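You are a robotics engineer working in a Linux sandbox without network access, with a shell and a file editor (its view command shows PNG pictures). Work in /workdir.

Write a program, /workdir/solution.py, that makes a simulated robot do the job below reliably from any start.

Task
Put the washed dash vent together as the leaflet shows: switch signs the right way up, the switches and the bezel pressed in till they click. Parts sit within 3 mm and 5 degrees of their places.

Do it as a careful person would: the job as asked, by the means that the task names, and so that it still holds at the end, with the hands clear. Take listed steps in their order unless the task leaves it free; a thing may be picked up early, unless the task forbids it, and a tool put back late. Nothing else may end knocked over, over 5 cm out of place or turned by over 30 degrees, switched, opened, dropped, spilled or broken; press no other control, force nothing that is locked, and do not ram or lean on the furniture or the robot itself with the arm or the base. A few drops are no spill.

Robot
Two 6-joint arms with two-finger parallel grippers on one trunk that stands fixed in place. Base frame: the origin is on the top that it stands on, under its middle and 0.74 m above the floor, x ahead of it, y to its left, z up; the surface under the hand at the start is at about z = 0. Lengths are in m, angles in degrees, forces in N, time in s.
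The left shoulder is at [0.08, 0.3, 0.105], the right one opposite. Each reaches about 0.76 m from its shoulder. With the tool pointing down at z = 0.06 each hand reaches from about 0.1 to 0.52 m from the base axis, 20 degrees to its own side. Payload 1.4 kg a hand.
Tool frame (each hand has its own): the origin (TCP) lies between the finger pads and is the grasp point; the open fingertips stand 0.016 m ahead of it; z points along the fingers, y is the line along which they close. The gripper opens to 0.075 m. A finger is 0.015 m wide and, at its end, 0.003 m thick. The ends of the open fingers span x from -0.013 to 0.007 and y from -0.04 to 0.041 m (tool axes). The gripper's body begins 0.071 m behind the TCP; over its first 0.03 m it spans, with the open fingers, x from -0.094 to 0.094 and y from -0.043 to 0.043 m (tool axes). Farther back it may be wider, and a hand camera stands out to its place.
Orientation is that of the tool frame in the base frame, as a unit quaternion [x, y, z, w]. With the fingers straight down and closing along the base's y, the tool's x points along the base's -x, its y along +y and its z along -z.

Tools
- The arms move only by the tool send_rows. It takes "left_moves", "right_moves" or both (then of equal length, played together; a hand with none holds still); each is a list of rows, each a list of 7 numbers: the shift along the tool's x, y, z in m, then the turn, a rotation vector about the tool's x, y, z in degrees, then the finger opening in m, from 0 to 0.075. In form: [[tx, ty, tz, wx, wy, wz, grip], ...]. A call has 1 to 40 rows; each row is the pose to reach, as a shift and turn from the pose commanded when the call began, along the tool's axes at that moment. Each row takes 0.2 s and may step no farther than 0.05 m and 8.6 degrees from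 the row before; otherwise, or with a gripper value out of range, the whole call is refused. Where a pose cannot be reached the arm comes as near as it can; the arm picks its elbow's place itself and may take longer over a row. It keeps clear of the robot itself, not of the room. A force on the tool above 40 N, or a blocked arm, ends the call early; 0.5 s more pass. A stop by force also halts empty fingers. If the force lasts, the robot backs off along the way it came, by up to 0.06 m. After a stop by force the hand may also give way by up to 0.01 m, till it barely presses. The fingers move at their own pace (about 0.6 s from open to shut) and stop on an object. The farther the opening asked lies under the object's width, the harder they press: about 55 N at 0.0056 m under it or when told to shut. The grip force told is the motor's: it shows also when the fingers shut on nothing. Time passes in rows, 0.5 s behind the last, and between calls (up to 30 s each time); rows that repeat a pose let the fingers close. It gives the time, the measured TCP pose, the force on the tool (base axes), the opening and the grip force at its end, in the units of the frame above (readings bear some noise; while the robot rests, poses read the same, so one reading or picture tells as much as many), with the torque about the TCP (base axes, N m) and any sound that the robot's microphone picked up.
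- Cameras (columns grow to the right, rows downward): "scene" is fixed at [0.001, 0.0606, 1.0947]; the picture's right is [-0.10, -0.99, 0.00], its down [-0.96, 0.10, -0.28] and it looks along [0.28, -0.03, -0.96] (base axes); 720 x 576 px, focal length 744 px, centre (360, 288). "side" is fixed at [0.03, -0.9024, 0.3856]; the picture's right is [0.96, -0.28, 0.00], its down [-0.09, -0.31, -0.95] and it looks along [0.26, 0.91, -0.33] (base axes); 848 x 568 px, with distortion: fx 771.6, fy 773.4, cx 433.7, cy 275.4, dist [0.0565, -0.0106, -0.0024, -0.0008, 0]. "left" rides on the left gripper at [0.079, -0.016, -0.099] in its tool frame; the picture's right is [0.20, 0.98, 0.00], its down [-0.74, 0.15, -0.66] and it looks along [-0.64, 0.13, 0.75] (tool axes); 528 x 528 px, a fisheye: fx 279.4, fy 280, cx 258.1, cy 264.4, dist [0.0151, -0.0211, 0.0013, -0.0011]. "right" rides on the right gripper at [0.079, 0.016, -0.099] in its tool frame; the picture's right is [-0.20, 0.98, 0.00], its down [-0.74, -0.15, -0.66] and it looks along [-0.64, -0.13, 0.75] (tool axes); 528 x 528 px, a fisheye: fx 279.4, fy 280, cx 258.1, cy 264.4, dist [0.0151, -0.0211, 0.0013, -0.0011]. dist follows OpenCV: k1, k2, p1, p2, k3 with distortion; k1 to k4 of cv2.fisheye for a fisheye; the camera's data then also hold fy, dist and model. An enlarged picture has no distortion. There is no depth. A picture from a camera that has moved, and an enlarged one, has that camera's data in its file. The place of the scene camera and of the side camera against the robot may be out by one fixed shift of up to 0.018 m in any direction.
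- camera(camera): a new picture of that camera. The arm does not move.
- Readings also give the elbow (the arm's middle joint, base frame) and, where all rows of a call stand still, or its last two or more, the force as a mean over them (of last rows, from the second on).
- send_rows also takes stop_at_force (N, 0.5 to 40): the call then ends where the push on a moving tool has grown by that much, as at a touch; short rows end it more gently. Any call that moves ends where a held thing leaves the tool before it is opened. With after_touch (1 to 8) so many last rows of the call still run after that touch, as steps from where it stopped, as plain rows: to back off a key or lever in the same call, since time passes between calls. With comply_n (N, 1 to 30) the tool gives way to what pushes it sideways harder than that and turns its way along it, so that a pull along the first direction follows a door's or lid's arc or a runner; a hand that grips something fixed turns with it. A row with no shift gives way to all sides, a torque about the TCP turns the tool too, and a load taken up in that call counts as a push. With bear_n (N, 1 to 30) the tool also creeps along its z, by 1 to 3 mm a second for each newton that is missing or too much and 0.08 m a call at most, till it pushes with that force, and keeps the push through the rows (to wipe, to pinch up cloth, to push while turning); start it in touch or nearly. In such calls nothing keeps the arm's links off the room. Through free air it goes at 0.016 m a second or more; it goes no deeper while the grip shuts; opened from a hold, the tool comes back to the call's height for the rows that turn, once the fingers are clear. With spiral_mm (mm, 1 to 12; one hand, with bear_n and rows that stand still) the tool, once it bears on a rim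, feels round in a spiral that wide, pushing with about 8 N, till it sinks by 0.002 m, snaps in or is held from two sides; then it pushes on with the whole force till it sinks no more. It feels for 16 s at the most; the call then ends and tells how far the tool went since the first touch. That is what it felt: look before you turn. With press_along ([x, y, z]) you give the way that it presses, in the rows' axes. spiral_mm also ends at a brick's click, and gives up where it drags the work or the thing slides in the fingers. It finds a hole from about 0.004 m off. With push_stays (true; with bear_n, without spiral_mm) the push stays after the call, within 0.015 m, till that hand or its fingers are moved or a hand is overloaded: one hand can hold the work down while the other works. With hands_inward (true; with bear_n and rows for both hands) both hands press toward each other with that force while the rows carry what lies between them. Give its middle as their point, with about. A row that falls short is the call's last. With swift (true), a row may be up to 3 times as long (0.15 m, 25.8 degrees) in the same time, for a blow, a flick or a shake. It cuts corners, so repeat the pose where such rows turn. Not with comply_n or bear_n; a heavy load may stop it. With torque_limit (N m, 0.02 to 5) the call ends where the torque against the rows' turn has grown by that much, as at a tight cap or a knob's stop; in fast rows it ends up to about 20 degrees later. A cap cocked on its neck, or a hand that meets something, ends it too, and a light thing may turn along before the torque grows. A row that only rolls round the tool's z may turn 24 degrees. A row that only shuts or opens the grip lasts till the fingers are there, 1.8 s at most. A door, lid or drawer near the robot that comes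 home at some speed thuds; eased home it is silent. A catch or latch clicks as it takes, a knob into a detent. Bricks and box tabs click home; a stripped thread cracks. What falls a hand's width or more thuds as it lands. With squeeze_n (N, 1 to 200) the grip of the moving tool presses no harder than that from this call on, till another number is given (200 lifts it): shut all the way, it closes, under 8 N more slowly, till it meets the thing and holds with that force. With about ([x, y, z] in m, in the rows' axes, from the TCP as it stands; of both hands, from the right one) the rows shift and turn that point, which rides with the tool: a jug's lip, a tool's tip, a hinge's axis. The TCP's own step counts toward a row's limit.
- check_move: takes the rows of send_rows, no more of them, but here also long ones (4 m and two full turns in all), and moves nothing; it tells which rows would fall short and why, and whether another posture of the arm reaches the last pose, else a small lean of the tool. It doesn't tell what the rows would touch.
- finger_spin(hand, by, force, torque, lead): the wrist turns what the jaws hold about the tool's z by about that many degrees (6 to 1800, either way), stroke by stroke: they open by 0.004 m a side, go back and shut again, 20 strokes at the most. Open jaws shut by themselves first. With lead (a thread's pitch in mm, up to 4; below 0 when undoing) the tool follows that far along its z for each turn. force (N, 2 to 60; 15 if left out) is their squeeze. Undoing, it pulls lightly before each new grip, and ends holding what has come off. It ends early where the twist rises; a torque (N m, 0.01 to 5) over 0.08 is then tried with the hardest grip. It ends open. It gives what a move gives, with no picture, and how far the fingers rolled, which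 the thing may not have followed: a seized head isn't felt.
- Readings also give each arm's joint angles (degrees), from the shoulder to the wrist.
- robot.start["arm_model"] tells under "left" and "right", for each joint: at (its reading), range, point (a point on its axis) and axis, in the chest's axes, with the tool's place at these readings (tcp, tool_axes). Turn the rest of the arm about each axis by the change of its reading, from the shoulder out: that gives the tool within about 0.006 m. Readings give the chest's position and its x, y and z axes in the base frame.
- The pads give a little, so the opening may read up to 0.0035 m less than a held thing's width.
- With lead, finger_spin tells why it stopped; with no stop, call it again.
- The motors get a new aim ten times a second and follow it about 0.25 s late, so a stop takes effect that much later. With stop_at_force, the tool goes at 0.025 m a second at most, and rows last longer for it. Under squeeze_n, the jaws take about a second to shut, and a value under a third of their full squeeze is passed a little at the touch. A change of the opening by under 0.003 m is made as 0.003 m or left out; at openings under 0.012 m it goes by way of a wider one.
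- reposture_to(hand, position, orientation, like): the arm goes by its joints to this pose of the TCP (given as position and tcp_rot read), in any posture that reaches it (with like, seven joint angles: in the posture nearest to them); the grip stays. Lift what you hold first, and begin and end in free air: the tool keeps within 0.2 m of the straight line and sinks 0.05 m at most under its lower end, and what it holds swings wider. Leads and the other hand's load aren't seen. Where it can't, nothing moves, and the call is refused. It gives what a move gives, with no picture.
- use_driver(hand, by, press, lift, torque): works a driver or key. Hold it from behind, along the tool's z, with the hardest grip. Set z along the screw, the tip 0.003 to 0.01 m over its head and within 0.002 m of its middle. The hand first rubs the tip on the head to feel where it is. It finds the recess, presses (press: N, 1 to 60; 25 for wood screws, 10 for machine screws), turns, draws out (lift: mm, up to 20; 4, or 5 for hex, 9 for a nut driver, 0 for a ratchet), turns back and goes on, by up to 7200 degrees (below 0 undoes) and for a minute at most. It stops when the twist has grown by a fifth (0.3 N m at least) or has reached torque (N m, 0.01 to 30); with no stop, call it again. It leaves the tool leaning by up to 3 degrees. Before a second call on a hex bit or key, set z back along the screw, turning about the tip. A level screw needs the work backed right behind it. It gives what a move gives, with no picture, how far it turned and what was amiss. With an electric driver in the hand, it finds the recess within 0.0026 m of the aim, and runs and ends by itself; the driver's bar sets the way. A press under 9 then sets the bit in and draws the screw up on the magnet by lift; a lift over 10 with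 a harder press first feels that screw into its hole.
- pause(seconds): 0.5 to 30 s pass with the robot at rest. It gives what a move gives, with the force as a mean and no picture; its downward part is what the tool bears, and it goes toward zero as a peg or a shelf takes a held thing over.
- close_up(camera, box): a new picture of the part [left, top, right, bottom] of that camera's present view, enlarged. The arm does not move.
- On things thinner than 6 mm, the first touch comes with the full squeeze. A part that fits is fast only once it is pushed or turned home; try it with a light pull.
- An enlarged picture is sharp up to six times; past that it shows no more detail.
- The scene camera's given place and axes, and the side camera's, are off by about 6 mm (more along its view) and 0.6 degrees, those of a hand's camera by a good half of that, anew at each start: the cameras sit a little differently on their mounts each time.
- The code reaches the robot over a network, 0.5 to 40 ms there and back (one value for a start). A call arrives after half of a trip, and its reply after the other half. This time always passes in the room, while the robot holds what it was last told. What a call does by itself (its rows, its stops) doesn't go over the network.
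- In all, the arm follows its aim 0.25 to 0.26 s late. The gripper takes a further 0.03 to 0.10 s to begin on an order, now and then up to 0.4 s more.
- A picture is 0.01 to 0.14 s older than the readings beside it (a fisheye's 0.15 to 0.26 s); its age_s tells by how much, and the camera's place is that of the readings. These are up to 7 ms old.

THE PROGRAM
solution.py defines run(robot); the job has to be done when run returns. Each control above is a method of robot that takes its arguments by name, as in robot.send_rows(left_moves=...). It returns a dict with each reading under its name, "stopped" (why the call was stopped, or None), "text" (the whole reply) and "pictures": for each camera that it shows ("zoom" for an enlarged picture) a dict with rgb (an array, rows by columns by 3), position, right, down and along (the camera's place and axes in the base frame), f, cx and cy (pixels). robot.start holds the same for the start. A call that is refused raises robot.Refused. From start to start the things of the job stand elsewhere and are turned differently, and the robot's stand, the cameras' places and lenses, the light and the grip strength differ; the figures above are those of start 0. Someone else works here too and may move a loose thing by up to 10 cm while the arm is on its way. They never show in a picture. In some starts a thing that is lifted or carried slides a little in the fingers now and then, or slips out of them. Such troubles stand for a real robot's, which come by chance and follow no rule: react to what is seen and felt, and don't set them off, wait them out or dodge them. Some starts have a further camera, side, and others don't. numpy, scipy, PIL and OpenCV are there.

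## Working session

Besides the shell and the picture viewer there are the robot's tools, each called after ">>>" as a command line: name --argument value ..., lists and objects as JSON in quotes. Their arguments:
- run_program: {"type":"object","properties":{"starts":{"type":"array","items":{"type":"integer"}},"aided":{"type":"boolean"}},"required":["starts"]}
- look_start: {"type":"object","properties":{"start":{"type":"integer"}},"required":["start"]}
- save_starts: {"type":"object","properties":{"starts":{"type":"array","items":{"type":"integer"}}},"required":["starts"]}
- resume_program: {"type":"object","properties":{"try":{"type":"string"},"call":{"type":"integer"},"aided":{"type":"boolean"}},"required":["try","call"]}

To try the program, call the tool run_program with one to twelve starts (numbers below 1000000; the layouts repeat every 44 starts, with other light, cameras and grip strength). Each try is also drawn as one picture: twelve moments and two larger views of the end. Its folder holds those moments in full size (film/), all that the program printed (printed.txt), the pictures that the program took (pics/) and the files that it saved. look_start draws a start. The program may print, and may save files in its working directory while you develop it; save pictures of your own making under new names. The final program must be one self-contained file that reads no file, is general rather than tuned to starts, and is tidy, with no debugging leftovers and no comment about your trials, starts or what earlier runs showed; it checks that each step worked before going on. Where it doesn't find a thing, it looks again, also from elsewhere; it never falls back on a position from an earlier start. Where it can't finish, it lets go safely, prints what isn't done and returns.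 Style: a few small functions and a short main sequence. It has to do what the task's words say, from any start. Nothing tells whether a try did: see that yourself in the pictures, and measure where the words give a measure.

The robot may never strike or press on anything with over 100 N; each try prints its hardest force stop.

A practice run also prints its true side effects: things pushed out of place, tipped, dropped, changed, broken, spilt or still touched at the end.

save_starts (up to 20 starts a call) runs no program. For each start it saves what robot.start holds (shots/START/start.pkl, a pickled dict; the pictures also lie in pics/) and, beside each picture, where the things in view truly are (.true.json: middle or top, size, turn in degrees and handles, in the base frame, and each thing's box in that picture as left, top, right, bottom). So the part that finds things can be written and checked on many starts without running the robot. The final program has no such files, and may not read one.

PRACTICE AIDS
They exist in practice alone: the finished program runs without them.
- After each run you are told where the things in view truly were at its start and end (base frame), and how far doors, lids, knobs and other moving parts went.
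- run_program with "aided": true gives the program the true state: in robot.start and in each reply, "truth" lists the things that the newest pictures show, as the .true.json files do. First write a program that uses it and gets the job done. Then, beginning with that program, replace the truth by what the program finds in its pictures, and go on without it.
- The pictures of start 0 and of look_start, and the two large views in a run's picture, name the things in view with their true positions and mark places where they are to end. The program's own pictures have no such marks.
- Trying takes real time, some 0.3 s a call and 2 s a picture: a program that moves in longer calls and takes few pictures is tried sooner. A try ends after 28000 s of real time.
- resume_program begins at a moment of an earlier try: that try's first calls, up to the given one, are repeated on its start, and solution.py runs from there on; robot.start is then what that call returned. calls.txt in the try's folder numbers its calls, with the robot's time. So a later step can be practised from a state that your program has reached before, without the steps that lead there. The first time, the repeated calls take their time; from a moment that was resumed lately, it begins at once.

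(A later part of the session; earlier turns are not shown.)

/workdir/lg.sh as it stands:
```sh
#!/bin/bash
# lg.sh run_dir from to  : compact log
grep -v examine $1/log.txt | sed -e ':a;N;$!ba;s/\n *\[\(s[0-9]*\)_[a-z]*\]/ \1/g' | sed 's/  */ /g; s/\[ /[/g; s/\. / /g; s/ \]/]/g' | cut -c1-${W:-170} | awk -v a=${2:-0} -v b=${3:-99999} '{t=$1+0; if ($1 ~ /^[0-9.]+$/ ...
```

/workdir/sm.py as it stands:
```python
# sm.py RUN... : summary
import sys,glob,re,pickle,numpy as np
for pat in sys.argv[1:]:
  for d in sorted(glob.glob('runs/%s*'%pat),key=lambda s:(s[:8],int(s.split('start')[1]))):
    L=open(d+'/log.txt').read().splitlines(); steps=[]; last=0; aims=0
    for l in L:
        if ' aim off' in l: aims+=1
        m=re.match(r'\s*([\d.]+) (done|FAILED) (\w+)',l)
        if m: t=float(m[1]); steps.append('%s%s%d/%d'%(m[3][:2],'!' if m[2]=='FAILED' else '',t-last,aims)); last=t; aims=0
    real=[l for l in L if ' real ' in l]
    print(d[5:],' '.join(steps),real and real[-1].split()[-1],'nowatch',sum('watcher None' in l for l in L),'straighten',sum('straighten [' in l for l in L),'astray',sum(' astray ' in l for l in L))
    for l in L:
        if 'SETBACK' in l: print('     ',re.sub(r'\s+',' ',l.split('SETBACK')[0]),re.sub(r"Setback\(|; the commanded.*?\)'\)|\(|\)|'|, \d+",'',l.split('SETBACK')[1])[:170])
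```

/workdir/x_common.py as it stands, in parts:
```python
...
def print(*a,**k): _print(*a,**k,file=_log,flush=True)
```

>>> run_program --starts '[31,50,44,52,53,54,55,56]' --aided true

```text
start 31: the program ran to its end; ended at 1303 s after 3355 calls; force stops 0; side effects: none; picture: runs/043_start31/film.png
truly, at the start (base frame, m): short vane middle [0.24, -0.445, 0.016], turned -90.0 degrees; short vane middle [0.272, -0.445, 0.016], turned -90.0 degrees; short vane middle [0.304, -0.445, 0.016], turned -90.0 degrees; short vane middle [0.336, -0.445, 0.016], turned -90.0 degrees; long vane middle [0.25, 0.105, 0.017], turned -90.0 degrees; long vane middle [0.282, 0.105, 0.017], turned -90.0 degrees; long vane middle [0.346, 0.105, 0.017], turned -90.0 degrees; long vane middle [0.41, 0.105, 0.017], turned -90.0 degrees; slider vane middle [0.377, 0.223, 0.004], turned 25.0 degrees; slider vane middle [0.154, 0.055, 0.004], turned -156.0 degrees; vent thumbwheel middle [0.349, -0.593, 0.015], turned 113.0 degrees; vent thumbwheel middle [0.096, -0.519, 0.015], turned -118.0 degrees; hazard switch middle [0.585, -0.344, 0.014], turned 112.0 degrees; demister switch middle [0.64, -0.381, 0.014], turned -85.0 degrees; lock switch middle [0.531, -0.382, 0.014], turned 52.0 degrees; vent bezel middle [0.414, -0.188, 0.009], turned -88.0 degrees
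truly, at the end (base frame, m): short vane middle [0.271, -0.122, 0.031], turned 0.0 degrees; short vane middle [0.27, -0.084, 0.031], turned 0.0 degrees; short vane middle [0.27, -0.256, 0.031], turned 0.0 degrees; short vane middle [0.27, -0.218, 0.031], turned 0.0 degrees; long vane middle [0.293, -0.237, 0.06], turned -90.0 degrees; long vane middle [0.247, -0.237, 0.06], turned -90.0 degrees; long vane middle [0.247, -0.103, 0.06], turned -90.0 degrees; long vane middle [0.293, -0.103, 0.06], turned -90.0 degrees; slider vane middle [0.27, -0.103, 0.063], turned 90.0 degrees; slider vane middle [0.27, -0.236, 0.063], turned 90.0 degrees; vent thumbwheel middle [0.27, -0.039, 0.062], turned -90.0 degrees; vent thumbwheel middle [0.27, -0.301, 0.062], turned -89.0 degrees; hazard switch middle [0.297, -0.17, 0.066], turned -90.0 degrees; demister switch middle [0.27, -0.17, 0.066], turned -90.0 degrees; lock switch middle [0.243, -0.17, 0.066], turned -90.0 degrees; vent bezel middle [0.27, -0.17, 0.066], turned -90.0 degrees
setback: the hazard switch doesn't lie as it did
the vent is put together

start 50: the program ran to its end; ended at 1128 s after 3772 calls; force stops 0; side effects: none; picture: runs/043_start50/film.png
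truly, at the start (base frame, m): short vane middle [0.24, -0.445, 0.016], turned -90.0 degrees; short vane middle [0.272, -0.445, 0.016], turned -90.0 degrees; short vane middle [0.304, -0.445, 0.016], turned -90.0 degrees; short vane middle [0.336, -0.445, 0.016], turned -90.0 degrees; long vane middle [0.25, 0.105, 0.017], turned -90.0 degrees; long vane middle [0.282, 0.105, 0.017], turned -90.0 degrees; long vane middle [0.346, 0.105, 0.017], turned -90.0 degrees; long vane middle [0.41, 0.105, 0.017], turned -90.0 degrees; slider vane middle [0.314, 0.105, 0.02], turned -90.0 degrees; slider vane middle [0.147, 0.024, 0.004], turned 116.0 degrees; vent thumbwheel middle [0.212, -0.556, 0.015], turned 164.0 degrees; vent thumbwheel middle [0.097, -0.461, 0.015], turned 128.0 degrees; hazard switch middle [0.554, -0.4, 0.014], turned 22.0 degrees; demister switch middle [0.517, -0.524, 0.014], turned 111.0 degrees; lock switch middle [0.55, -0.339, 0.014], turned -14.0 degrees; vent bezel middle [0.388, -0.138, 0.009], turned 85.0 degrees
truly, at the end (base frame, m): short vane middle [0.27, -0.084, 0.031], turned 0.0 degrees; short vane middle [0.27, -0.122, 0.031], turned 0.0 degrees; short vane middle [0.27, -0.256, 0.031], turned 0.0 degrees; short vane middle [0.269, -0.218, 0.031], turned 0.0 degrees; long vane middle [0.293, -0.103, 0.06], turned -90.0 degrees; long vane middle [0.247, -0.237, 0.06], turned -90.0 degrees; long vane middle [0.293, -0.237, 0.06], turned -90.0 degrees; long vane middle [0.247, -0.103, 0.06], turned -90.0 degrees; slider vane middle [0.27, -0.103, 0.063], turned -90.0 degrees; slider vane middle [0.27, -0.237, 0.063], turned 90.0 degrees; vent thumbwheel middle [0.27, -0.301, 0.062], turned -90.0 degrees; vent thumbwheel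 middle [0.27, -0.04, 0.062], turned -90.0 degrees; hazard switch middle [0.297, -0.17, 0.066], turned -90.0 degrees; demister switch middle [0.27, -0.17, 0.066], turned -90.0 degrees; lock switch middle [0.243, -0.17, 0.066], turned -90.0 degrees; vent bezel middle [0.27, -0.17, 0.066], turned 90.0 degrees
setback: the left camera doesn't make out the housing and the racks
setback: the left arm fell short (stopped in row 28 (left hand): the arm was blocked; the commanded pose is now the measured one)
the vent is put together

start 44: the program ran to its end; ended at 1522 s after 4522 calls; force stops 0; side effects: none; picture: runs/043_start44/film.png
truly, at the start (base frame, m): short vane middle [0.24, -0.245, 0.016], turned -90.0 degrees; short vane middle [0.272, -0.245, 0.016], turned -90.0 degrees; short vane middle [0.304, -0.245, 0.016], turned -90.0 degrees; short vane middle [0.336, -0.245, 0.016], turned -90.0 degrees; long vane middle [0.25, 0.305, 0.017], turned -90.0 degrees; long vane middle [0.282, 0.305, 0.017], turned -90.0 degrees; long vane middle [0.346, 0.305, 0.017], turned -90.0 degrees; long vane middle [0.41, 0.305, 0.017], turned -90.0 degrees; slider vane middle [0.045, 0.116, 0.004], turned 163.0 degrees; slider vane middle [0.512, 0.361, 0.004], turned -80.0 degrees; vent thumbwheel middle [0.184, -0.027, 0.015], turned -65.0 degrees; vent thumbwheel middle [0.125, -0.254, 0.015], turned -21.0 degrees; hazard switch middle [0.491, -0.252, 0.014], turned 159.0 degrees; demister switch middle [0.302, -0.417, 0.014], turned 41.0 degrees; lock switch middle [0.431, -0.153, 0.014], turned -171.0 degrees; vent bezel middle [0.412, 0.044, 0.009], turned -89.0 degrees
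truly, at the end (base frame, m): short vane middle [0.27, -0.056, 0.031], turned -180.0 degrees; short vane middle [0.27, 0.078, 0.031], turned -180.0 degrees; short vane middle [0.27, 0.116, 0.031], turned -180.0 degrees; short vane middle [0.271, -0.018, 0.031], turned 0.0 degrees; long vane middle [0.247, 0.096, 0.06], turned 90.0 degrees; long vane middle [0.293, 0.096, 0.06], turned 90.0 degrees; long vane middle [0.293, -0.037, 0.06], turned 90.0 degrees; long vane middle [0.247, -0.038, 0.06], turned 90.0 degrees; slider vane middle [0.27, -0.037, 0.063], turned 90.0 degrees; slider vane middle [0.27, 0.097, 0.063], turned 90.0 degrees; vent thumbwheel middle [0.27, 0.161, 0.062], turned 90.0 degrees; vent thumbwheel middle [0.27, -0.101, 0.062], turned -90.0 degrees; hazard switch middle [0.297, 0.03, 0.066], turned -90.0 degrees; demister switch middle [0.27, 0.03, 0.066], turned -90.0 degrees; lock switch middle [0.243, 0.03, 0.066], turned -90.0 degrees; vent bezel middle [0.27, 0.03, 0.066], turned -90.0 degrees
setback: the right hand doesn't get to the thumbwheel
setback: the right arm fell short (None)
setback: the right arm fell short (None)
setback: the right arm fell short (None)
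setback: the right arm fell short (None)
setback: the right hand doesn't get to the thumbwheel
setback: the right arm fell short (None)
setback: the right hand doesn't get to the thumbwheel
setback: the right arm fell short (stopped in row 22 (right hand): the arm was blocked (arm near the robot's body); the commanded pose is now the measured one)
setback: the left hand missed the thumbwheel
setback: the thumbwheel is not where it was
setback: the hazard switch is not where it was
the vent is put together

start 52: the program ran to its end; ended at 1198 s after 3518 calls; force stops 0; side effects: none; picture: runs/043_start52/film.png
truly, at the start (base frame, m): short vane middle [0.24, -0.245, 0.016], turned -90.0 degrees; short vane middle [0.272, -0.245, 0.016], turned -90.0 degrees; short vane middle [0.304, -0.245, 0.016], turned -90.0 degrees; short vane middle [0.336, -0.245, 0.016], turned -90.0 degrees; long vane middle [0.25, 0.305, 0.017], turned -90.0 degrees; long vane middle [0.282, 0.305, 0.017], turned -90.0 degrees; long vane middle [0.346, 0.305, 0.017], turned -90.0 degrees; long vane middle [0.41, 0.305, 0.017], turned -90.0 degrees; slider vane middle [0.449, 0.405, 0.004], turned 121.0 degrees; slider vane middle [0.147, 0.183, 0.004], turned -150.0 degrees; vent thumbwheel middle [0.478, -0.279, 0.015], turned -68.0 degrees; vent thumbwheel middle [0.215, -0.154, 0.011], turned -87.0 degrees; hazard switch middle [0.495, -0.157, 0.014], turned -62.0 degrees; demister switch middle [0.569, -0.291, 0.014], turned 89.0 degrees; lock switch middle [0.369, -0.152, 0.014], turned 82.0 degrees; vent bezel middle [0.408, 0.08, 0.009], turned -88.0 degrees
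truly, at the end (base frame, m): short vane middle [0.271, -0.056, 0.031], turned -180.0 degrees; short vane middle [0.27, 0.116, 0.031], turned -180.0 degrees; short vane middle [0.269, 0.078, 0.031], turned 180.0 degrees; short vane middle [0.271, -0.018, 0.031], turned -180.0 degrees; long vane middle [0.293, 0.097, 0.06], turned -90.0 degrees; long vane middle [0.247, 0.096, 0.06], turned -90.0 degrees; long vane middle [0.293, -0.038, 0.06], turned -90.0 degrees; long vane middle [0.247, -0.037, 0.06], turned 90.0 degrees; slider vane middle [0.27, -0.037, 0.063], turned 90.0 degrees; slider vane middle [0.27, 0.098, 0.063], turned 90.0 degrees; vent thumbwheel middle [0.27, -0.101, 0.062], turned -90.0 degrees; vent thumbwheel middle [0.27, 0.161, 0.062], turned 89.0 degrees; hazard switch middle [0.297, 0.03, 0.066], turned -90.0 degrees; demister switch middle [0.27, 0.03, 0.066], turned -90.0 degrees; lock switch middle [0.243, 0.03, 0.066], turned -90.0 degrees; vent bezel middle [0.27, 0.03, 0.066], turned -90.0 degrees
setback: the slider vane is not where it was
the vent is put together

start 53: the program ran to its end; ended at 1305 s after 4001 calls; force stops 0; side effects: none; picture: runs/043_start53/film.png
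truly, at the start (base frame, m): short vane middle [0.24, -0.245, 0.016], turned -90.0 degrees; short vane middle [0.272, -0.245, 0.016], turned -90.0 degrees; short vane middle [0.304, -0.245, 0.016], turned -90.0 degrees; short vane middle [0.336, -0.245, 0.016], turned -90.0 degrees; long vane middle [0.25, 0.305, 0.017], turned -90.0 degrees; long vane middle [0.282, 0.305, 0.017], turned -90.0 degrees; long vane middle [0.346, 0.305, 0.017], turned -90.0 degrees; long vane middle [0.41, 0.305, 0.017], turned -90.0 degrees; slider vane middle [0.369, 0.196, 0.004], turned -30.0 degrees; slider vane middle [0.378, 0.305, 0.02], turned -90.0 degrees; vent thumbwheel middle [0.078, -0.052, 0.015], turned -19.0 degrees; vent thumbwheel middle [0.143, 0.102, 0.015], turned -7.0 degrees; hazard switch middle [0.435, -0.245, 0.016], turned -90.0 degrees; demister switch middle [0.477, -0.271, 0.014], turned -148.0 degrees; lock switch middle [0.535, -0.233, 0.014], turned 115.0 degrees; vent bezel middle [0.446, -0.012, 0.009], turned -94.0 degrees
truly, at the end (base frame, m): short vane middle [0.27, -0.056, 0.031], turned -180.0 degrees; short vane middle [0.27, -0.018, 0.031], turned -180.0 degrees; short vane middle [0.271, 0.116, 0.031], turned 180.0 degrees; short vane middle [0.269, 0.078, 0.031], turned 180.0 degrees; long vane middle [0.293, 0.097, 0.06], turned -90.0 degrees; long vane middle [0.247, -0.037, 0.06], turned -90.0 degrees; long vane middle [0.247, 0.096, 0.06], turned 90.0 degrees; long vane middle [0.293, -0.038, 0.06], turned -90.0 degrees; slider vane middle [0.27, -0.037, 0.063], turned 90.0 degrees; slider vane middle [0.27, 0.097, 0.063], turned -90.0 degrees; vent thumbwheel middle [0.27, 0.161, 0.062], turned 90.0 degrees; vent thumbwheel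 middle [0.27, -0.101, 0.062], turned 90.0 degrees; hazard switch middle [0.297, 0.03, 0.066], turned -90.0 degrees; demister switch middle [0.27, 0.03, 0.066], turned -90.0 degrees; lock switch middle [0.243, 0.03, 0.066], turned -90.0 degrees; vent bezel middle [0.27, 0.03, 0.066], turned -90.0 degrees
the vent is put together

start 54: the program ran to its end; ended at 1165 s after 3956 calls; force stops 0; side effects: none; picture: runs/043_start54/film.png
truly, at the start (base frame, m): short vane middle [0.24, -0.245, 0.016], turned -90.0 degrees; short vane middle [0.272, -0.245, 0.016], turned -90.0 degrees; short vane middle [0.304, -0.245, 0.016], turned -90.0 degrees; short vane middle [0.336, -0.245, 0.016], turned -90.0 degrees; long vane middle [0.25, 0.305, 0.017], turned -90.0 degrees; long vane middle [0.282, 0.305, 0.017], turned -90.0 degrees; long vane middle [0.346, 0.305, 0.017], turned -90.0 degrees; long vane middle [0.41, 0.305, 0.017], turned -90.0 degrees; slider vane middle [0.518, 0.302, 0.004], turned -49.0 degrees; slider vane middle [0.097, 0.1, 0.004], turned 108.0 degrees; vent thumbwheel middle [0.121, -0.172, 0.015], turned -50.0 degrees; vent thumbwheel middle [0.071, -0.121, 0.015], turned 63.0 degrees; hazard switch middle [0.435, -0.245, 0.016], turned -90.0 degrees; demister switch middle [0.24, -0.366, 0.014], turned -56.0 degrees; lock switch middle [0.308, -0.152, 0.014], turned -18.0 degrees; vent bezel middle [0.463, 0.07, 0.009], turned -92.0 degrees
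truly, at the end (base frame, m): short vane middle [0.27, -0.056, 0.031], turned -180.0 degrees; short vane middle [0.27, -0.018, 0.031], turned -180.0 degrees; short vane middle [0.27, 0.078, 0.031], turned -180.0 degrees; short vane middle [0.27, 0.116, 0.031], turned 180.0 degrees; long vane middle [0.293, 0.096, 0.06], turned 90.0 degrees; long vane middle [0.247, 0.098, 0.06], turned 90.0 degrees; long vane middle [0.293, -0.036, 0.06], turned -90.0 degrees; long vane middle [0.247, -0.038, 0.06], turned -90.0 degrees; slider vane middle [0.27, 0.097, 0.063], turned 90.0 degrees; slider vane middle [0.27, -0.037, 0.063], turned 90.0 degrees; vent thumbwheel middle [0.27, 0.161, 0.062], turned -90.0 degrees; vent thumbwheel middle [0.27, -0.101, 0.062], turned 90.0 degrees; hazard switch middle [0.297, 0.03, 0.066], turned -90.0 degrees; demister switch middle [0.27, 0.03, 0.066], turned -90.0 degrees; lock switch middle [0.243, 0.03, 0.066], turned -90.0 degrees; vent bezel middle [0.27, 0.03, 0.066], turned -90.0 degrees
setback: the bezel is not where it was
the vent is put together

start 55: the program ran to its end; ended at 1112 s after 3535 calls; force stops 0; side effects: none; picture: runs/043_start55/film.png
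truly, at the start (base frame, m): short vane middle [0.24, -0.245, 0.016], turned -90.0 degrees; short vane middle [0.272, -0.245, 0.016], turned -90.0 degrees; short vane middle [0.304, -0.245, 0.016], turned -90.0 degrees; short vane middle [0.336, -0.245, 0.016], turned -90.0 degrees; long vane middle [0.25, 0.305, 0.017], turned -90.0 degrees; long vane middle [0.282, 0.305, 0.017], turned -90.0 degrees; long vane middle [0.346, 0.305, 0.017], turned -90.0 degrees; long vane middle [0.41, 0.305, 0.017], turned -90.0 degrees; slider vane middle [0.363, 0.439, 0.004], turned 76.0 degrees; slider vane middle [0.378, 0.305, 0.02], turned -90.0 degrees; vent thumbwheel middle [0.585, -0.249, 0.015], turned 40.0 degrees; vent thumbwheel middle [0.569, -0.32, 0.015], turned -71.0 degrees; hazard switch middle [0.512, -0.175, 0.014], turned 67.0 degrees; demister switch middle [0.435, -0.297, 0.016], turned -90.0 degrees; lock switch middle [0.426, -0.13, 0.014], turned 119.0 degrees; vent bezel middle [0.428, 0.068, 0.009], turned -78.0 degrees
truly, at the end (base frame, m): short vane middle [0.269, 0.078, 0.031], turned 180.0 degrees; short vane middle [0.27, -0.018, 0.031], turned -180.0 degrees; short vane middle [0.27, 0.116, 0.031], turned 180.0 degrees; short vane middle [0.27, -0.056, 0.031], turned 180.0 degrees; long vane middle [0.293, 0.097, 0.06], turned 90.0 degrees; long vane middle [0.247, -0.037, 0.06], turned 90.0 degrees; long vane middle [0.293, -0.037, 0.06], turned -90.0 degrees; long vane middle [0.247, 0.096, 0.06], turned -90.0 degrees; slider vane middle [0.27, -0.037, 0.063], turned 90.0 degrees; slider vane middle [0.27, 0.097, 0.063], turned -90.0 degrees; vent thumbwheel middle [0.27, 0.161, 0.062], turned 90.0 degrees; vent thumbwheel middle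 [0.27, -0.101, 0.062], turned -90.0 degrees; hazard switch middle [0.297, 0.03, 0.066], turned -90.0 degrees; demister switch middle [0.27, 0.03, 0.066], turned -90.0 degrees; lock switch middle [0.243, 0.03, 0.066], turned -90.0 degrees; vent bezel middle [0.27, 0.03, 0.066], turned -90.0 degrees
the vent is put together

start 56: the program ran to its end; ended at 1218 s after 2929 calls; force stops 0; side effects: none; picture: runs/043_start56/film.png
truly, at the start (base frame, m): short vane middle [0.24, -0.145, 0.016], turned -90.0 degrees; short vane middle [0.272, -0.145, 0.016], turned -90.0 degrees; short vane middle [0.304, -0.145, 0.016], turned -90.0 degrees; short vane middle [0.336, -0.145, 0.016], turned -90.0 degrees; long vane middle [0.25, 0.405, 0.017], turned -90.0 degrees; long vane middle [0.282, 0.405, 0.017], turned -90.0 degrees; long vane middle [0.346, 0.405, 0.017], turned -90.0 degrees; long vane middle [0.41, 0.405, 0.017], turned -90.0 degrees; slider vane middle [0.14, 0.459, 0.004], turned 63.0 degrees; slider vane middle [0.526, 0.221, 0.004], turned 89.0 degrees; vent thumbwheel middle [0.203, 0.053, 0.015], turned 161.0 degrees; vent thumbwheel middle [0.34, 0.027, 0.015], turned 0.0 degrees; hazard switch middle [0.503, -0.117, 0.014], turned 2.0 degrees; demister switch middle [0.427, -0.242, 0.014], turned -74.0 degrees; lock switch middle [0.42, -0.033, 0.014], turned -48.0 degrees; vent bezel middle [0.438, 0.163, 0.009], turned -83.0 degrees
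truly, at the end (base frame, m): short vane middle [0.269, 0.216, 0.031], turned 0.0 degrees; short vane middle [0.27, 0.082, 0.031], turned 0.0 degrees; short vane middle [0.269, 0.178, 0.031], turned 0.0 degrees; short vane middle [0.27, 0.044, 0.031], turned 180.0 degrees; long vane middle [0.293, 0.062, 0.06], turned 90.0 degrees; long vane middle [0.247, 0.196, 0.06], turned 90.0 degrees; long vane middle [0.247, 0.063, 0.06], turned 90.0 degrees; long vane middle [0.293, 0.197, 0.06], turned -90.0 degrees; slider vane middle [0.27, 0.062, 0.063], turned 90.0 degrees; slider vane middle [0.27, 0.197, 0.063], turned 90.0 degrees; vent thumbwheel middle [0.27, 0.261, 0.062], turned -89.0 degrees; vent thumbwheel middle [0.27, -0.001, 0.062], turned 91.0 degrees; hazard switch middle [0.297, 0.13, 0.066], turned -90.0 degrees; demister switch middle [0.27, 0.13, 0.066], turned -90.0 degrees; lock switch middle [0.243, 0.13, 0.066], turned -90.0 degrees; vent bezel middle [0.27, 0.13, 0.066], turned -90.0 degrees
setback: the left hand has no room at the thumbwheel
the vent is put together
```

```bash
cd /workdir; python3 sm.py 043 | cut -c1-210; grep -n "SETBACK" runs/043_start31/log.txt | cut -c1-60; t=$(grep SETBACK runs/043_start31/log.txt | head -1 | awk '{print int($1)}'); W=170 ./lg.sh runs/043_start31 $((t-25)) $((t+25))
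```

```text
043_start31 sh104/3 sh56/3 sh59/3 sh58/3 sl102/3 sl111/3 lo80/6 lo61/3 lo63/4 lo55/3 th38/4 th75/4 ha209/4 de63/4 lo90/4 sl3/0 sl2/0 be56/4 sl2/0 sl2/0 1697 nowatch 0 straighten 0 astray 0
       915.5   "the hazard switch doesnt lie as it did" [install, advance, pick, sight]
043_start44 sh106/3 sh67/3 sh58/3 sh53/3 sl118/3 sl113/3 lo62/3 lo55/3 lo55/3 lo58/3 th39/4 th335/4 ha143/4 de101/4 lo73/4 sl2/0 sl2/0 be61/4 sl2/0 sl2/0 1970 nowatch 0 straighten 2 astray 0
       820.2   "the right hand doesnt get to the thumbwheel" [persist, install, advance, pick]
       823.8   the right arm fell short None [pick, visit, go, travel]
       827.1   the right arm fell short None [pick, visit, go, travel]
       830.6   the right arm fell short None [pick, visit, go, travel]
       883.0   the right arm fell short None [pick, visit, go, travel]
       893.9   "the right hand doesnt get to the thumbwheel" [persist, install, advance, pick]
       903.6   the right arm fell short None [pick, visit, go, travel]
       914.7   "the right hand doesnt get to the thumbwheel" [persist, install, advance, pick]
       971.4   "the right arm fell short stopped in row 22 right hand: the arm was blocked arm near the robots body; the commanded pose is now the measured one" [pick, visit, go, trave
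      1008.8   the left hand missed the thumbwheel [install, advance, hand_over, close_on]
      1029.5   the thumbwheel is not where it was [install, advance, hand_over, sight]
      1146.1   the hazard switch is not where it was [install, advance, pick, sight]
043_start50 sh112/3 sh59/3 sh65/3 sh59/3 sl53/3 sl96/3 lo56/3 lo65/3 lo58/3 lo61/3 th42/4 th40/4 ha90/4 de106/4 lo88/4 sl3/0 sl2/0 be54/4 sl2/0 sl2/0 1621 nowatch 1 straighten 0 astray 0
       8.0   "the left camera doesnt make out the housing and the racks" [overlook, approach, visit, locate]
       166.4   the left arm fell short stopped in row 28 left hand: the arm was blocked [visit, park, go, travel]
043_start52 sh105/3 sh63/3 sh54/3 sh54/3 sl121/3 sl132/3 lo65/3 lo50/3 lo49/3 lo70/5 th69/4 th53/4 ha59/4 de92/4 lo70/4 sl13/0 sl2/0 be56/4 sl3/0 sl2/0 1544 nowatch 0 straighten 1 astray 0
       408.7   the slider vane is not where it was [install, advance, pick, sight]
043_start53 sh113/3 sh76/3 sh77/3 sh63/3 sl77/6 sl120/6 lo77/3 lo69/6 lo50/3 lo58/3 th66/10 th47/4 ha84/4 de88/4 lo112/5 sl13/0 sl2/0 be79/5 sl13/0 sl2/0 1637 nowatch 0 straighten 1 astray 0
043_start54 sh103/3 sh68/3 sh63/3 sh54/3 sl129/6 sl92/3 lo63/3 lo56/3 lo51/3 lo79/6 th52/4 th51/4 ha58/4 de65/4 lo61/4 sl13/0 sl2/0 be84/4 sl2/0 sl2/0 1554 nowatch 0 straighten 1 astray 0
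      1075.5   the bezel is not where it was [install, advance, pick, sight]
043_start55 sh101/3 sh66/3 sh59/3 sh51/3 sl66/3 sl110/3 lo72/6 lo51/4 lo49/3 lo62/3 th76/5 th45/4 ha92/4 de52/4 lo60/4 sl14/0 sl2/0 be65/4 sl2/0 sl2/0 1465 nowatch 0 straighten 1 astray 0
043_start56 sh125/3 sh61/3 sh59/3 sh64/3 sl111/3 sl102/6 lo63/3 lo60/4 lo59/3 lo65/3 th43/4 th61/4 ha99/4 de80/4 lo84/4 sl3/0 sl2/0 be58/4 sl2/0 sl2/0 1507 nowatch 1 straighten 0 astray 0
       782.4   the left hand has no room at the thumbwheel [install, advance, pick, stance]
750: 915.5 SETBACK Setback("the hazard switch doesn't lie as
 890.9 guises 0.83 | 0.83 0.26 0.57 0.24
 890.9 hold 0.84 0.82 316 [-0.2 0.7 -0.1 2.3 0.2 -0.1] op 24.9 TRUE [317 -173 60.] err [-0.3 -1 0.6] tilt 3/2 yaw 112 s140
 890.9 plan hazard switch cost 10.5 first 0.0
 890.9 put down hazard switch [-95 105 28.]
 901.2 locate right 0.95 0.94 500 [-0.7 -0.3 -1.4 0.4 -0.3 -0.1]
 901.2 guises 0.82 | 0.82 0.32 0.55 0.31
 901.2 hold 0.83 0.81 315 [0 0 -0 0.2 -0 0.2] op 24.9 TRUE [-90 105 64.] err [0.3 0.2 1.2] tilt 2/1 yaw -91 s141
 903.2 reach [0.2 -2.8 3.1 -0.2 0.2 0.4] lag [2.2 -1.7 1 -0.1 1 1.3] short [1.1 -0.9 -0.1 0.8 0.2 0.3]
 904.2 reach [-0.7 -0.8 0.2 0 -0.3 0] lag [1.9 -1.5 -0.3 1.5 0.3 0.7] short [-0.3 0.2 -0 0.5 0.1 0]
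 909.2 pick hazard switch right [-95 105 28.] width 26.0 tool z [1.7 0 -9.8] (0, 0)
 915.5 locate right 0.85 0.82 500 [0.3 -0.3 0.1 0.1 0 -0]
 915.5 guises 0.30 | 0.31 0.22 0.26 0.23
 915.5 guises 0.82 | 0.82 0.24 0.59 0.25
 915.5 sight any 0.84 0.81 first 0.31 0.29
 915.5 sight hazard switch 0.84 0.81 436 [-17.8 0.1 -13.6 -0.3 -76.4 -0.4] TRUE [-99 105 11.] err [-0.2 0 0.1] tilt 76/76 yaw -90 s142
 915.5 SETBACK Setback("the hazard switch doesn't lie as it did") [('install', 1863), ('advance', 1833), ('pick', 1633), ('sight', 1496)]
 919.8 plan hazard switch cost 16.9 first 2.5
 919.8 pick hazard switch left [-112.8 105.1 14.4] width 26.0 tool z [1.1 -0 -9.9] (0, 0)
 938.8 locate left 0.84 0.81 500 [0.8 0.9 -0.1 -0.2 0.1 0.1]
 938.8 guises 0.84 | 0.84 0.32 0.60 0.32
 938.8 sight hazard switch 0.87 0.81 409 [-0 0 -0.4 0 -0.1 0] TRUE [-99 105 11.] err [-0.2 0 0.3] tilt 76/76 yaw -90 s143
```

```bash
cd /workdir; W=190 ./lg.sh runs/043_start31 868 890; echo; W=190 ./lg.sh runs/043_start50 0 16;  W=260 ./lg.sh runs/043_start50 150 175
```

```text
 871.7 locate right 0.97 0.96 251 [-0.8 0.4 -0.1 -0 -0.2 -0]
 871.7 guises 0.81 | 0.81 0.26 0.61 0.26
 871.7 guises 0.81 | 0.81 0.25 0.61 0.26
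 871.7 sight any 0.82 0.79 first 0.82 0.79
 871.7 sight hazard switch 0.82 0.79 451 [0.1 0.5 0.1 -0.3 0 -0.1] TRUE [315 -174 14.] err [0.3 0.2 0.3] tilt 0/0 yaw 112 s137
 871.7 plan hazard switch cost 17.0 first 10.7
 871.7 pick hazard switch right [315.1 -173.8 28.3] width 24.0 tool z [3.5 1.4 -9.3] (-22, 0)
 881.0 locate right 0.96 0.94 325 [0.4 0.3 0 -0 0 -0.1]
 881.0 guises 0.87 | 0.86 0.28 0.67 0.28
 881.0 sight hazard switch 0.88 0.86 450 [-0.3 0.2 0.4 -0.2 -0.7 0.1] TRUE [315 -174 14.] err [-0.2 0.4 0.7] tilt 0/0 yaw 112 s138
 883.0 reach [-1.5 4 -5.7 -0.4 -0.7 -0.3] lag [-1 1.3 2.3 -2 -1.8 0.6] short [0.1 0.3 1.3 -1 -0.8 0.1]
 883.9 reach [2.5 -0.7 2.6 0 -0 -0.3] lag [-0.6 1.4 0.6 -0 -1.9 0.2] short [-0.7 0.3 -1.6 1.9 -0.1 0]
 884.8 reach [-0.3 1.5 -0.5 -0.2 -0.2 -0.1] lag [-0.8 0.9 -0.6 1.1 -0.3 0] short [0.1 -0.1 0.4 0.1 -0.1 -0]
 884.8 guises 0.88 | 0.88 0.31 0.66 0.31
 884.8 sight hazard switch 0.89 0.87 410 [0.5 -0.2 -0 0.2 0 -0] TRUE [315 -174 14.] err [0.4 0.1 0.7] tilt 0/0 yaw 112 s139
 886.7 reach [1 1.1 -2.3 -0.2 0.1 -0.1] lag [0.1 1.3 0.9 -1.2 0.8 0.2] short [-0.2 0.3 -0.1 -0.2 0.3 -0.1]
 887.6 reach [-1 1.4 0.3 -0.2 0 -0] lag [-0.1 0.7 0.3 -0.3 0.7 -0] short [0.2 -0.5 0.7 0 0.3 0.1]
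 888.5 closed 24.9 of 24.0
 888.5 askew [-0.9 1.7 -0.2 -22.2 -0 0.1]

 8.0 mount left 0.79 [77.5 -19.8 -97.5]
 8.0 locate wider 0.35 0.49
 8.0 SETBACK Setback("the left camera doesn't make out the housing and the racks") [('overlook', 1364), ('approach', 1359), ('visit', 1344), ('locate', 1385)]
 15.4 locate wider 0.35 0.82
 15.4 locate left 0.82 0.80 500 [-13.3 28.9 15.7 -4.9 5.7 1.3]
 166.4 CALL 421 {} stopped in row 28 (left hand): the arm was blocked; the commanded pose is now the measured one | left joints allow a turn about the tool's z of: [120.0, -70.0] / stops so far: 1 / stopped in row 28 (left hand): the arm was blocked; the comma
 166.4 short stopped in row 28 (left hand): the arm was blocked; the commanded pose is now the measured one [-139.8 10.7 80.6 79.5 89.8 0.8] [-140 10 80 80 90 0.]
 166.4 SETBACK Setback('the left arm fell short (stopped in row 28 (left hand): the arm was blocked; the commanded pose is now the measured one)') [('visit', 1339), ('park', 1334), ('go', 1330), ('travel', 862)]
 167.6 CALL 422 {} stopped in row 1 (left hand): the arm was blocked; the commanded pose is now the measured one | left joints allow a turn about the tool's z of: [120.0, -70.0] / stops so far: 2 / stopped in row 1 (left hand): the arm was blocked; the command
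 167.6 short stopped in row 1 (left hand): the arm was blocked; the commanded pose is now the measured one [-139.7 10.7 80.6 79.5 89.9 0.8] [-139.8 10.7 80.6 79.5 89.8 0.8]
 171.7 locate right 0.96 0.95 500 [-0.2 0.5 -0.4 -0 -0 -0.1]
 171.7 register 0.98 500 [0 -0.1 0.1 0 0 -0]
 171.7 inspect short vane seat 0.67 0.47 150 [-0 -0.4 -0.5 2.1 -0.1 0] TRUE [0 48 31.] err [0 0 0.3] tilt 0/0 yaw 0 s020
 171.7 done short vane [0 48.] real 225
 171.7 state 426
 171.7 pick short vane right [66 -275 27.] width 4.0 tool z [-0 -1.7 -9.8] (0, 0)
```

```bash
cd /workdir; W=230 ./lg.sh runs/043_start44 800 1010 | grep -v "guises\|reach \[" | cut -c1-215
```

```text
 810.1 locate wider 0.66 0.73
 810.1 locate right 0.66 0.56 500 [-0 0.2 0.5 -0 0.1 -0.1]
 810.1 sight thumbwheel 0.77 0.73 165 [-0.9 -1 -0.3 0.1 0.5 0.3] TRUE [-145 -284 15.] err [-0.5 0.7 1.1] tilt 0/4 yaw -21 s123
 816.3 short None [49.5 -3.5 128.5 82.9 97.8 3] [50.5 -1.1 134.7 75 98.5 3.5]
 817.0 short None [49.5 -3.5 128.6 82.9 97.8 3] [50.5 -1.1 134.7 75 98.5 3.2]
 817.8 short None [49.5 -3.5 128.6 82.9 97.8 3] [50.5 -1.1 134.7 75 98.5 3.2]
 817.8 sight thumbwheel 0.74 0.70 164 [-0.3 -0.4 -0.3 -0 0.4 0.2] TRUE [-145 -284 15.] err [-0.8 0.4 0.9] tilt 0/5 yaw -21 s124
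 818.8 short None [49.5 -3.5 128.6 82.9 97.8 3] [50.7 0.7 137.7 69.9 98.6 3.2]
 819.5 short None [49.5 -3.5 128.6 82.9 97.8 3] [50.7 0.7 137.7 69.9 98.6 3.2]
 820.2 short None [49.5 -3.5 128.6 82.9 97.8 3] [50.7 0.7 137.7 69.9 98.6 3.2]
 820.2 SETBACK Setback("the right hand doesn't get to the thumbwheel") [('persist', 1894), ('install', 1863), ('advance', 1833), ('pick', 1641)]
 821.7 pick thumbwheel right [-145.8 -283.6 15.9] width 9.0 tool z [-3.3 -3.2 -8.9] (-12, 0)
 823.8 short None [49.5 -3.6 128.6 82.9 97.8 3] [44.9 -4 128.7 84.6 87.7 -29.9]
 823.8 SETBACK Setback('the right arm fell short (None)') [('pick', 1632), ('visit', 1341), ('go', 1330), ('travel', 862)]
 825.3 pick thumbwheel right [-145.8 -283.6 15.9] width 9.0 tool z [-3.8 0.6 -9.2] (-22, 0)
 827.1 short None [49.6 -3.6 128.7 82.8 97.8 3] [26.2 -15 131.8 84.2 75.4 -48.8]
 827.1 SETBACK Setback('the right arm fell short (None)') [('pick', 1632), ('visit', 1341), ('go', 1330), ('travel', 862)]
 828.6 pick thumbwheel right [-145.8 -283.6 15.9] width 9.0 tool z [-3.3 -3.2 -8.9] (-12, 0)
 830.6 short None [49.6 -3.6 128.7 82.9 97.8 3] [44.9 -4 128.7 84.6 87.7 -29.9]
 830.6 SETBACK Setback('the right arm fell short (None)') [('pick', 1632), ('visit', 1341), ('go', 1330), ('travel', 862)]
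 838.4 survey [('beze', 142, 14, 17, 0.93), ('haza', 221, -282, 28, 0.92), ('demi', 32, -447, 28, 0.76), ('lock', 161, -183, 28, 0.82), ('thum', -145, -284, 15, 0.43)]
 863.8 locate left 0.90 0.87 163 [-0.6 0.1 -0.3 -0.1 -0.1 0.1]
 863.8 sight any 0.78 0.75 first 0.75 0.72
 863.8 sight thumbwheel 0.78 0.75 156 [0.6 1.7 2.1 -0.6 0.3 179.4] TRUE [-145 -284 15.] err [0.6 2.1 2] tilt 0/1 yaw -21 s125
 863.8 pick thumbwheel right [-144.4 -281.9 17] width 9.0 tool z [1.4 -6.3 -7.6] (12, 20)
 883.0 short None [62.9 3 129.2 83 105.6 -7.8] [73.3 2.5 131.6 83.9 106.5 -8.3]
 883.0 SETBACK Setback('the right arm fell short (None)') [('pick', 1632), ('visit', 1341), ('go', 1330), ('travel', 862)]
 884.5 pick thumbwheel right [-144.4 -281.9 17] width 9.0 tool z [-0.2 -6.2 -7.8] (0, 20)
 887.7 locate right 0.86 0.84 500 [-0.2 0.4 0.4 -0.2 -0.1 0.2]
 887.7 sight thumbwheel 0.83 0.77 106 [-1.5 -1.2 -0 0.4 0.7 0.4] TRUE [-145 -284 15.] err [-0.9 0.9 2] tilt 0/2 yaw -21 s126
 891.3 sight thumbwheel 0.83 0.78 130 [-0.1 -0.1 -0.3 -0.3 1.1 -0.1] TRUE [-145 -284 15.] err [-0.9 0.8 1.7] tilt 0/3 yaw -21 s127
 892.5 short None [68.4 6.9 134.7 76.9 100.8 -20.7] [67.4 9 136.9 71.7 100.1 -21.2]
 893.2 short None [68.4 6.9 134.7 76.9 100.8 -20.7] [67.4 9 136.9 71.7 100.1 -20.8]
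 893.9 short None [68.4 6.9 134.7 76.9 100.8 -20.7] [67.4 9 136.9 71.7 100.1 -20.8]
 893.9 SETBACK Setback("the right hand doesn't get to the thumbwheel") [('persist', 1894), ('install', 1863), ('advance', 1833), ('pick', 1641)]
 898.0 plan thumbwheel cost 21.7 first 20.5
 898.0 pick thumbwheel right [-145.9 -283.2 16.7] width 9.0 tool z [-3.9 0.3 -9.2] (-22, 0)
 903.6 short None [48.9 -4.1 132.3 82.6 89.1 -33.5] [27.9 -13.4 131.3 84.3 76.3 -47.4]
 903.6 SETBACK Setback('the right arm fell short (None)') [('pick', 1632), ('visit', 1341), ('go', 1330), ('travel', 862)]
 905.1 plan thumbwheel cost 24.0 first 22.9
 905.1 pick thumbwheel right [-145.9 -283.2 16.7] width 9.0 tool z [-0.2 -6 -8] (0, 20)
 909.2 locate right 0.85 0.83 500 [0.1 -0 0 0.1 0.1 -0.1]
 909.2 sight thumbwheel 0.86 0.76 129 [0.2 -0 -0.1 -0 0.9 0.1] TRUE [-145 -284 15.] err [-0.7 0.8 1.6] tilt 0/4 yaw -21 s128
 911.9 sight thumbwheel 0.83 0.75 137 [0.1 0.2 -0.3 -0 0.7 0.1] TRUE [-145 -284 15.] err [-0.6 1 1.3] tilt 0/4 yaw -21 s129
 913.2 short None [67.5 5 135.4 75.5 100 -21.5] [67.2 7.2 137.6 71.1 99.9 -21.8]
 913.9 short None [67.5 5 135.4 75.5 100 -21.5] [67.1 7.2 137.6 71.1 100 -21.2]
 914.7 short None [67.5 5 135.4 75.5 100 -21.5] [67 7.2 137.6 71.1 100 -21.2]
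 914.7 SETBACK Setback("the right hand doesn't get to the thumbwheel") [('persist', 1894), ('install', 1863), ('advance', 1833), ('pick', 1641)]
 926.1 survey [('beze', 142, 14, 17, 0.93), ('haza', 221, -282, 28, 0.92), ('demi', 32, -447, 28, 0.76), ('lock', 161, -183, 28, 0.83)]
 944.8 locate left 0.88 0.86 500 [0.7 0.3 0.2 -0 0.2 -0.1]
 944.8 survey [('beze', 142, 14, 17, 0.93), ('haza', 221, -282, 28, 0.92), ('demi', 32, -447, 28, 0.76), ('lock', 161, -183, 28, 0.83), ('thum', -145, -285, 15, 0.7)]
 950.6 locate left 0.90 0.88 162 [-0.6 0.3 -0.3 -0.1 -0.1 0.1]
 950.6 sight any 0.79 0.77 first 0.80 0.78
 950.6 sight thumbwheel 0.80 0.78 167 [0.2 2.5 1 0.3 -0.3 -0.9] TRUE [-145 -284 15.] err [0.3 1.9 1] tilt 0/0 yaw -21 s130
 950.6 plan thumbwheel cost 22.9 first 15.1
 950.6 pick thumbwheel right [-144.7 -282.1 16] width 29.6 tool z [-1.4 -3.5 -9.3] (22, 0)
 971.4 CALL 3676 {} stopped in row 22 (right hand): the arm was blocked (arm near the robot's body); the commanded pose is now the measured one | right hand out of reach, approached as far as the arm can: row 22 (ro
 971.4 short stopped in row 22 (right hand): the arm was blocked (arm near the robot's body); the commanded pose is now the measured one [18.2 -13.9 130.6 81.5 100 48.5] [33.2 -16.1 133.8 83 100.6 53.6]
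 971.4 SETBACK Setback("the right arm fell short (stopped in row 22 (right hand): the arm was blocked (arm near the robot's body); the commanded pose is now the measured one)") [('pick', 1632), ('visit', 1341), ('go
 972.9 plan thumbwheel cost 23.1 first 16.2
 972.9 pick thumbwheel right [-144.7 -282.1 16] width 29.6 tool z [-5 0.2 -8.7] (0, 20)
 977.3 locate right 0.78 0.66 401 [0.3 -0.7 0.6 0.2 0.1 -0.1]
 977.3 sight thumbwheel 0.77 0.70 173 [-1.4 -1.9 0.7 -0.1 -0.3 0.3] TRUE [-145 -284 15.] err [-1.1 0 1.7] tilt 0/1 yaw -21 s131
 978.9 sight thumbwheel 0.73 0.70 172 [0 -0.1 0.1 0 -0.3 -0] TRUE [-145 -284 15.] err [-1.1 -0.1 1.8] tilt 0/1 yaw -21 s132
 982.4 closed 27.9 of 29.6
 984.8 hold wider 0.28 0.15 164 first 0.28 0.26
 984.8 hold 0.28 0.26 115 [1.3 0 1 0.2 0.2 -0.2] op 27.9 TRUE [-140 -283 65.] err [-2.8 -0.2 1.2] tilt 1/0 yaw -21 s133
 984.8 plan thumbwheel cost 6.8 first 0.0
 984.8 hand over thumbwheel from right
 991.7 locate right 0.92 0.91 500 [0.2 0.4 -0.1 -0.1 0 0]
 991.7 hold wider 0.49 0.37 130 first 0.38 0.32
 991.7 hold 0.38 0.32 114 [0.9 0 1.3 0.1 -0.4 -0.1] op 27.9 TRUE [27 -30 197.] err [-2.1 -0.7 0.3] tilt 87/87 yaw -23 s134
 998.2 locate left 0.87 0.86 500 [-0.9 -0.3 -0.5 0.1 -0.2 -0.1]
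 998.2 register 0.92 439 [-0.1 -0.4 -0.2 0.1 -0 -0.1]
 998.2 sight thumbwheel 0.66 0.44 113 [1.8 -5 -7.9 10.4 -7.5 -0.7] TRUE [26 -30 197.] err [1.5 -6.7 -6.7] tilt 87/86 yaw -23 s135
1003.3 register 0.96 130 [-0.2 -0.5 0 0.1 -0.1 0.2]
1003.3 sight thumbwheel 0.49 0.46 81 [0 4.4 3.6 1.3 -0.6 -1.6] TRUE [26 -30 196.] err [1.5 -2.2 -2.1] tilt 87/78 yaw -23 s136
1007.9 closed 0.0 of 9.0
1008.8 SETBACK Setback('the left hand missed the thumbwheel') [('install', 1863), ('advance', 1837), ('hand_over', 1687), ('close_on', 1600)]
```

```bash
cd /workdir; grep -h "CALL 42[12]" runs/043_start50/log.txt | cut -c1-700; ls runs/043_start50/film; ls runs/043_start50/pics | grep -v json | sort -n | awk '{n=$1+0; if (n<460) printf "%s ",$1}' | cut -c1-1500; grep -n "421 \|422 " runs/043_start50/calls.txt | head -4; grep -c . runs/042_start50/printed.txt
```

```text
 166.4    CALL 421 {} stopped in row 28 (left hand): the arm was blocked; the commanded pose is now the measured one | left joints allow a turn about the tool's z of: [120.0, -70.0] / stops so far: 1 / stopped in row 28 (left hand): the arm was blocked; the commanded pose is now the measured one
 167.6    CALL 422 {} stopped in row 1 (left hand): the arm was blocked; the commanded pose is now the measured one | left joints allow a turn about the tool's z of: [120.0, -70.0] / stops so far: 2 / stopped in row 1 (left hand): the arm was blocked; the commanded pose is now the measured one
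00_0s.png
01_46s.png
02_76s.png
03_115s.png
04_166s.png
05_247s.png
06_387s.png
07_530s.png
08_701s.png
09_823s.png
10_961s.png
11_1128s.png
000_left.png 000_right.png 000_scene.png 000_side.png 004_zoom.png 005_left.png 010_left.png 013_left.png 019_zoom.png 020_right.png 022_right.png 025_scene.png 026_zoom.png 027_zoom.png 028_zoom.png 029_zoom.png 030_zoom.png 031_zoom.png 032_zoom.png 033_zoom.png 035_zoom.png 036_zoom.png 037_zoom.png 227_right.png 228_zoom.png 230_zoom.png 236_zoom.png 239_right.png 242_left.png 243_zoom.png 244_zoom.png 249_zoom.png 250_zoom.png 252_zoom.png 253_zoom.png 266_right.png 267_zoom.png 409_right.png 410_zoom.png 412_zoom.png 419_zoom.png 421_right.png 424_left.png 425_zoom.png 426_zoom.png 429_zoom.png 430_zoom.png 433_zoom.png 434_zoom.png 448_right.png 449_zoom.png 
421:421 166.4 s send_rows
422:422 167.6 s send_rows
1421:1421 455.0 s check_move
1422:1422 455.1 s check_move
4
```

View /workdir/runs/043_start50/film.png

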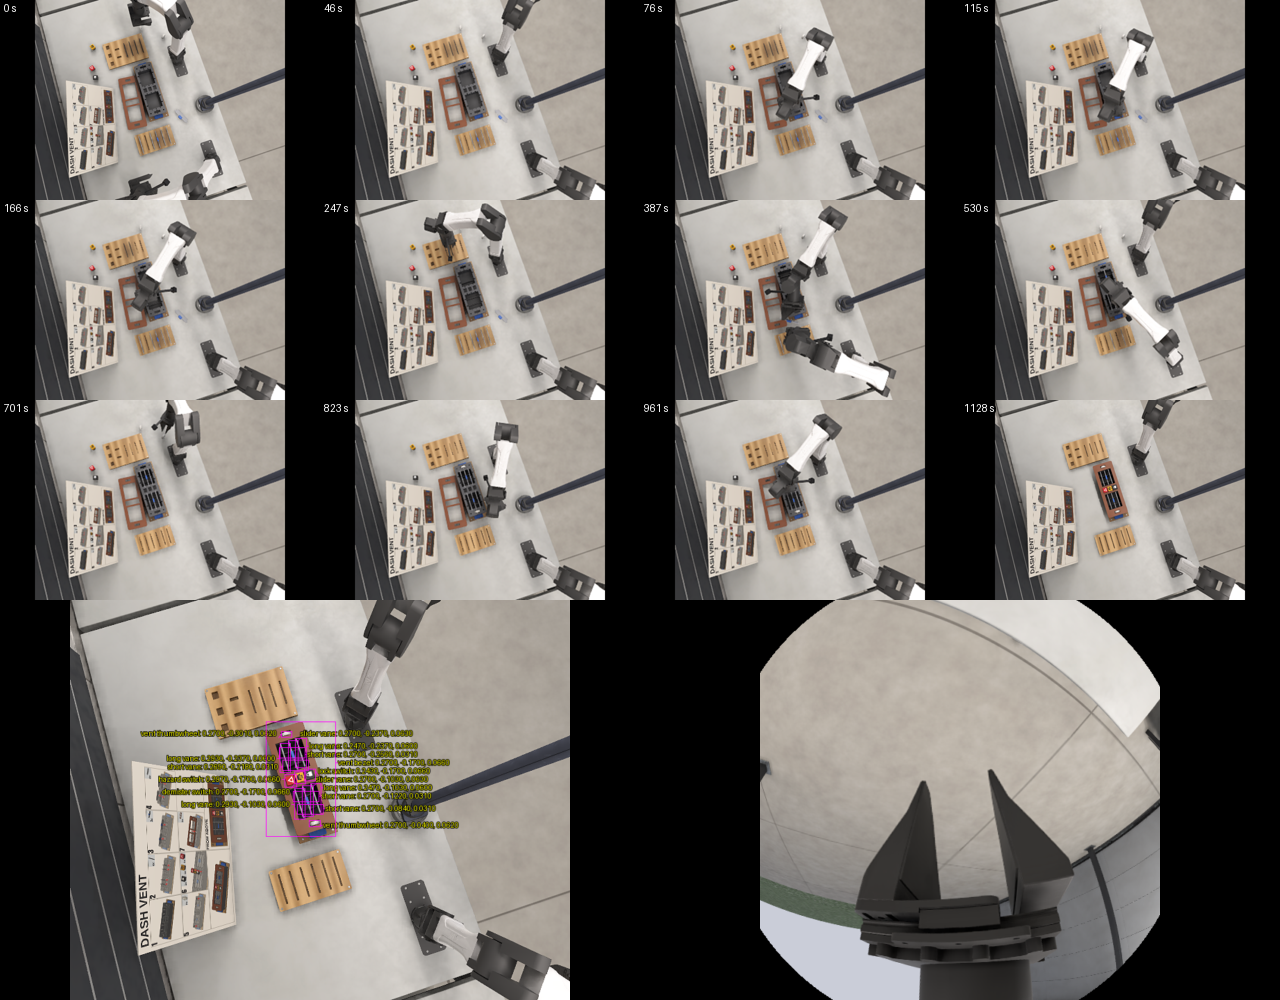

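```bash
cd /workdir; cat > solution.py <<'E'
import numpy as np
def run(robot):
    def show(tag, r):
        print(tag, r['stopped'], r['left_position'], r['left_ft_force'], r.get('left_moment'), r['left_joint angles'], r.get('heard'))
    show('start', dict(robot.start, stopped=None))
    robot.camera(camera='left')
    try: robot.camera(camera='side')
    except Exception as e: print(e)
    for k in range(3):
        show('still', robot.send_rows(left_moves=[[0,0,0,0,0,0,0.04]]*4))
    show('pause', robot.pause(seconds=2))
    for d in ((0,0,-0.02),(0,0,0.04),(0,0,-0.02),(0.02,0,0),(-0.04,0,0),(0.02,0,0),(0,0.02,0),(0,-0.04,0)):
        show(str(d), robot.send_rows(left_moves=[[*d,0,0,0,0.04]]*4))
E
```

```text
(no output)
```

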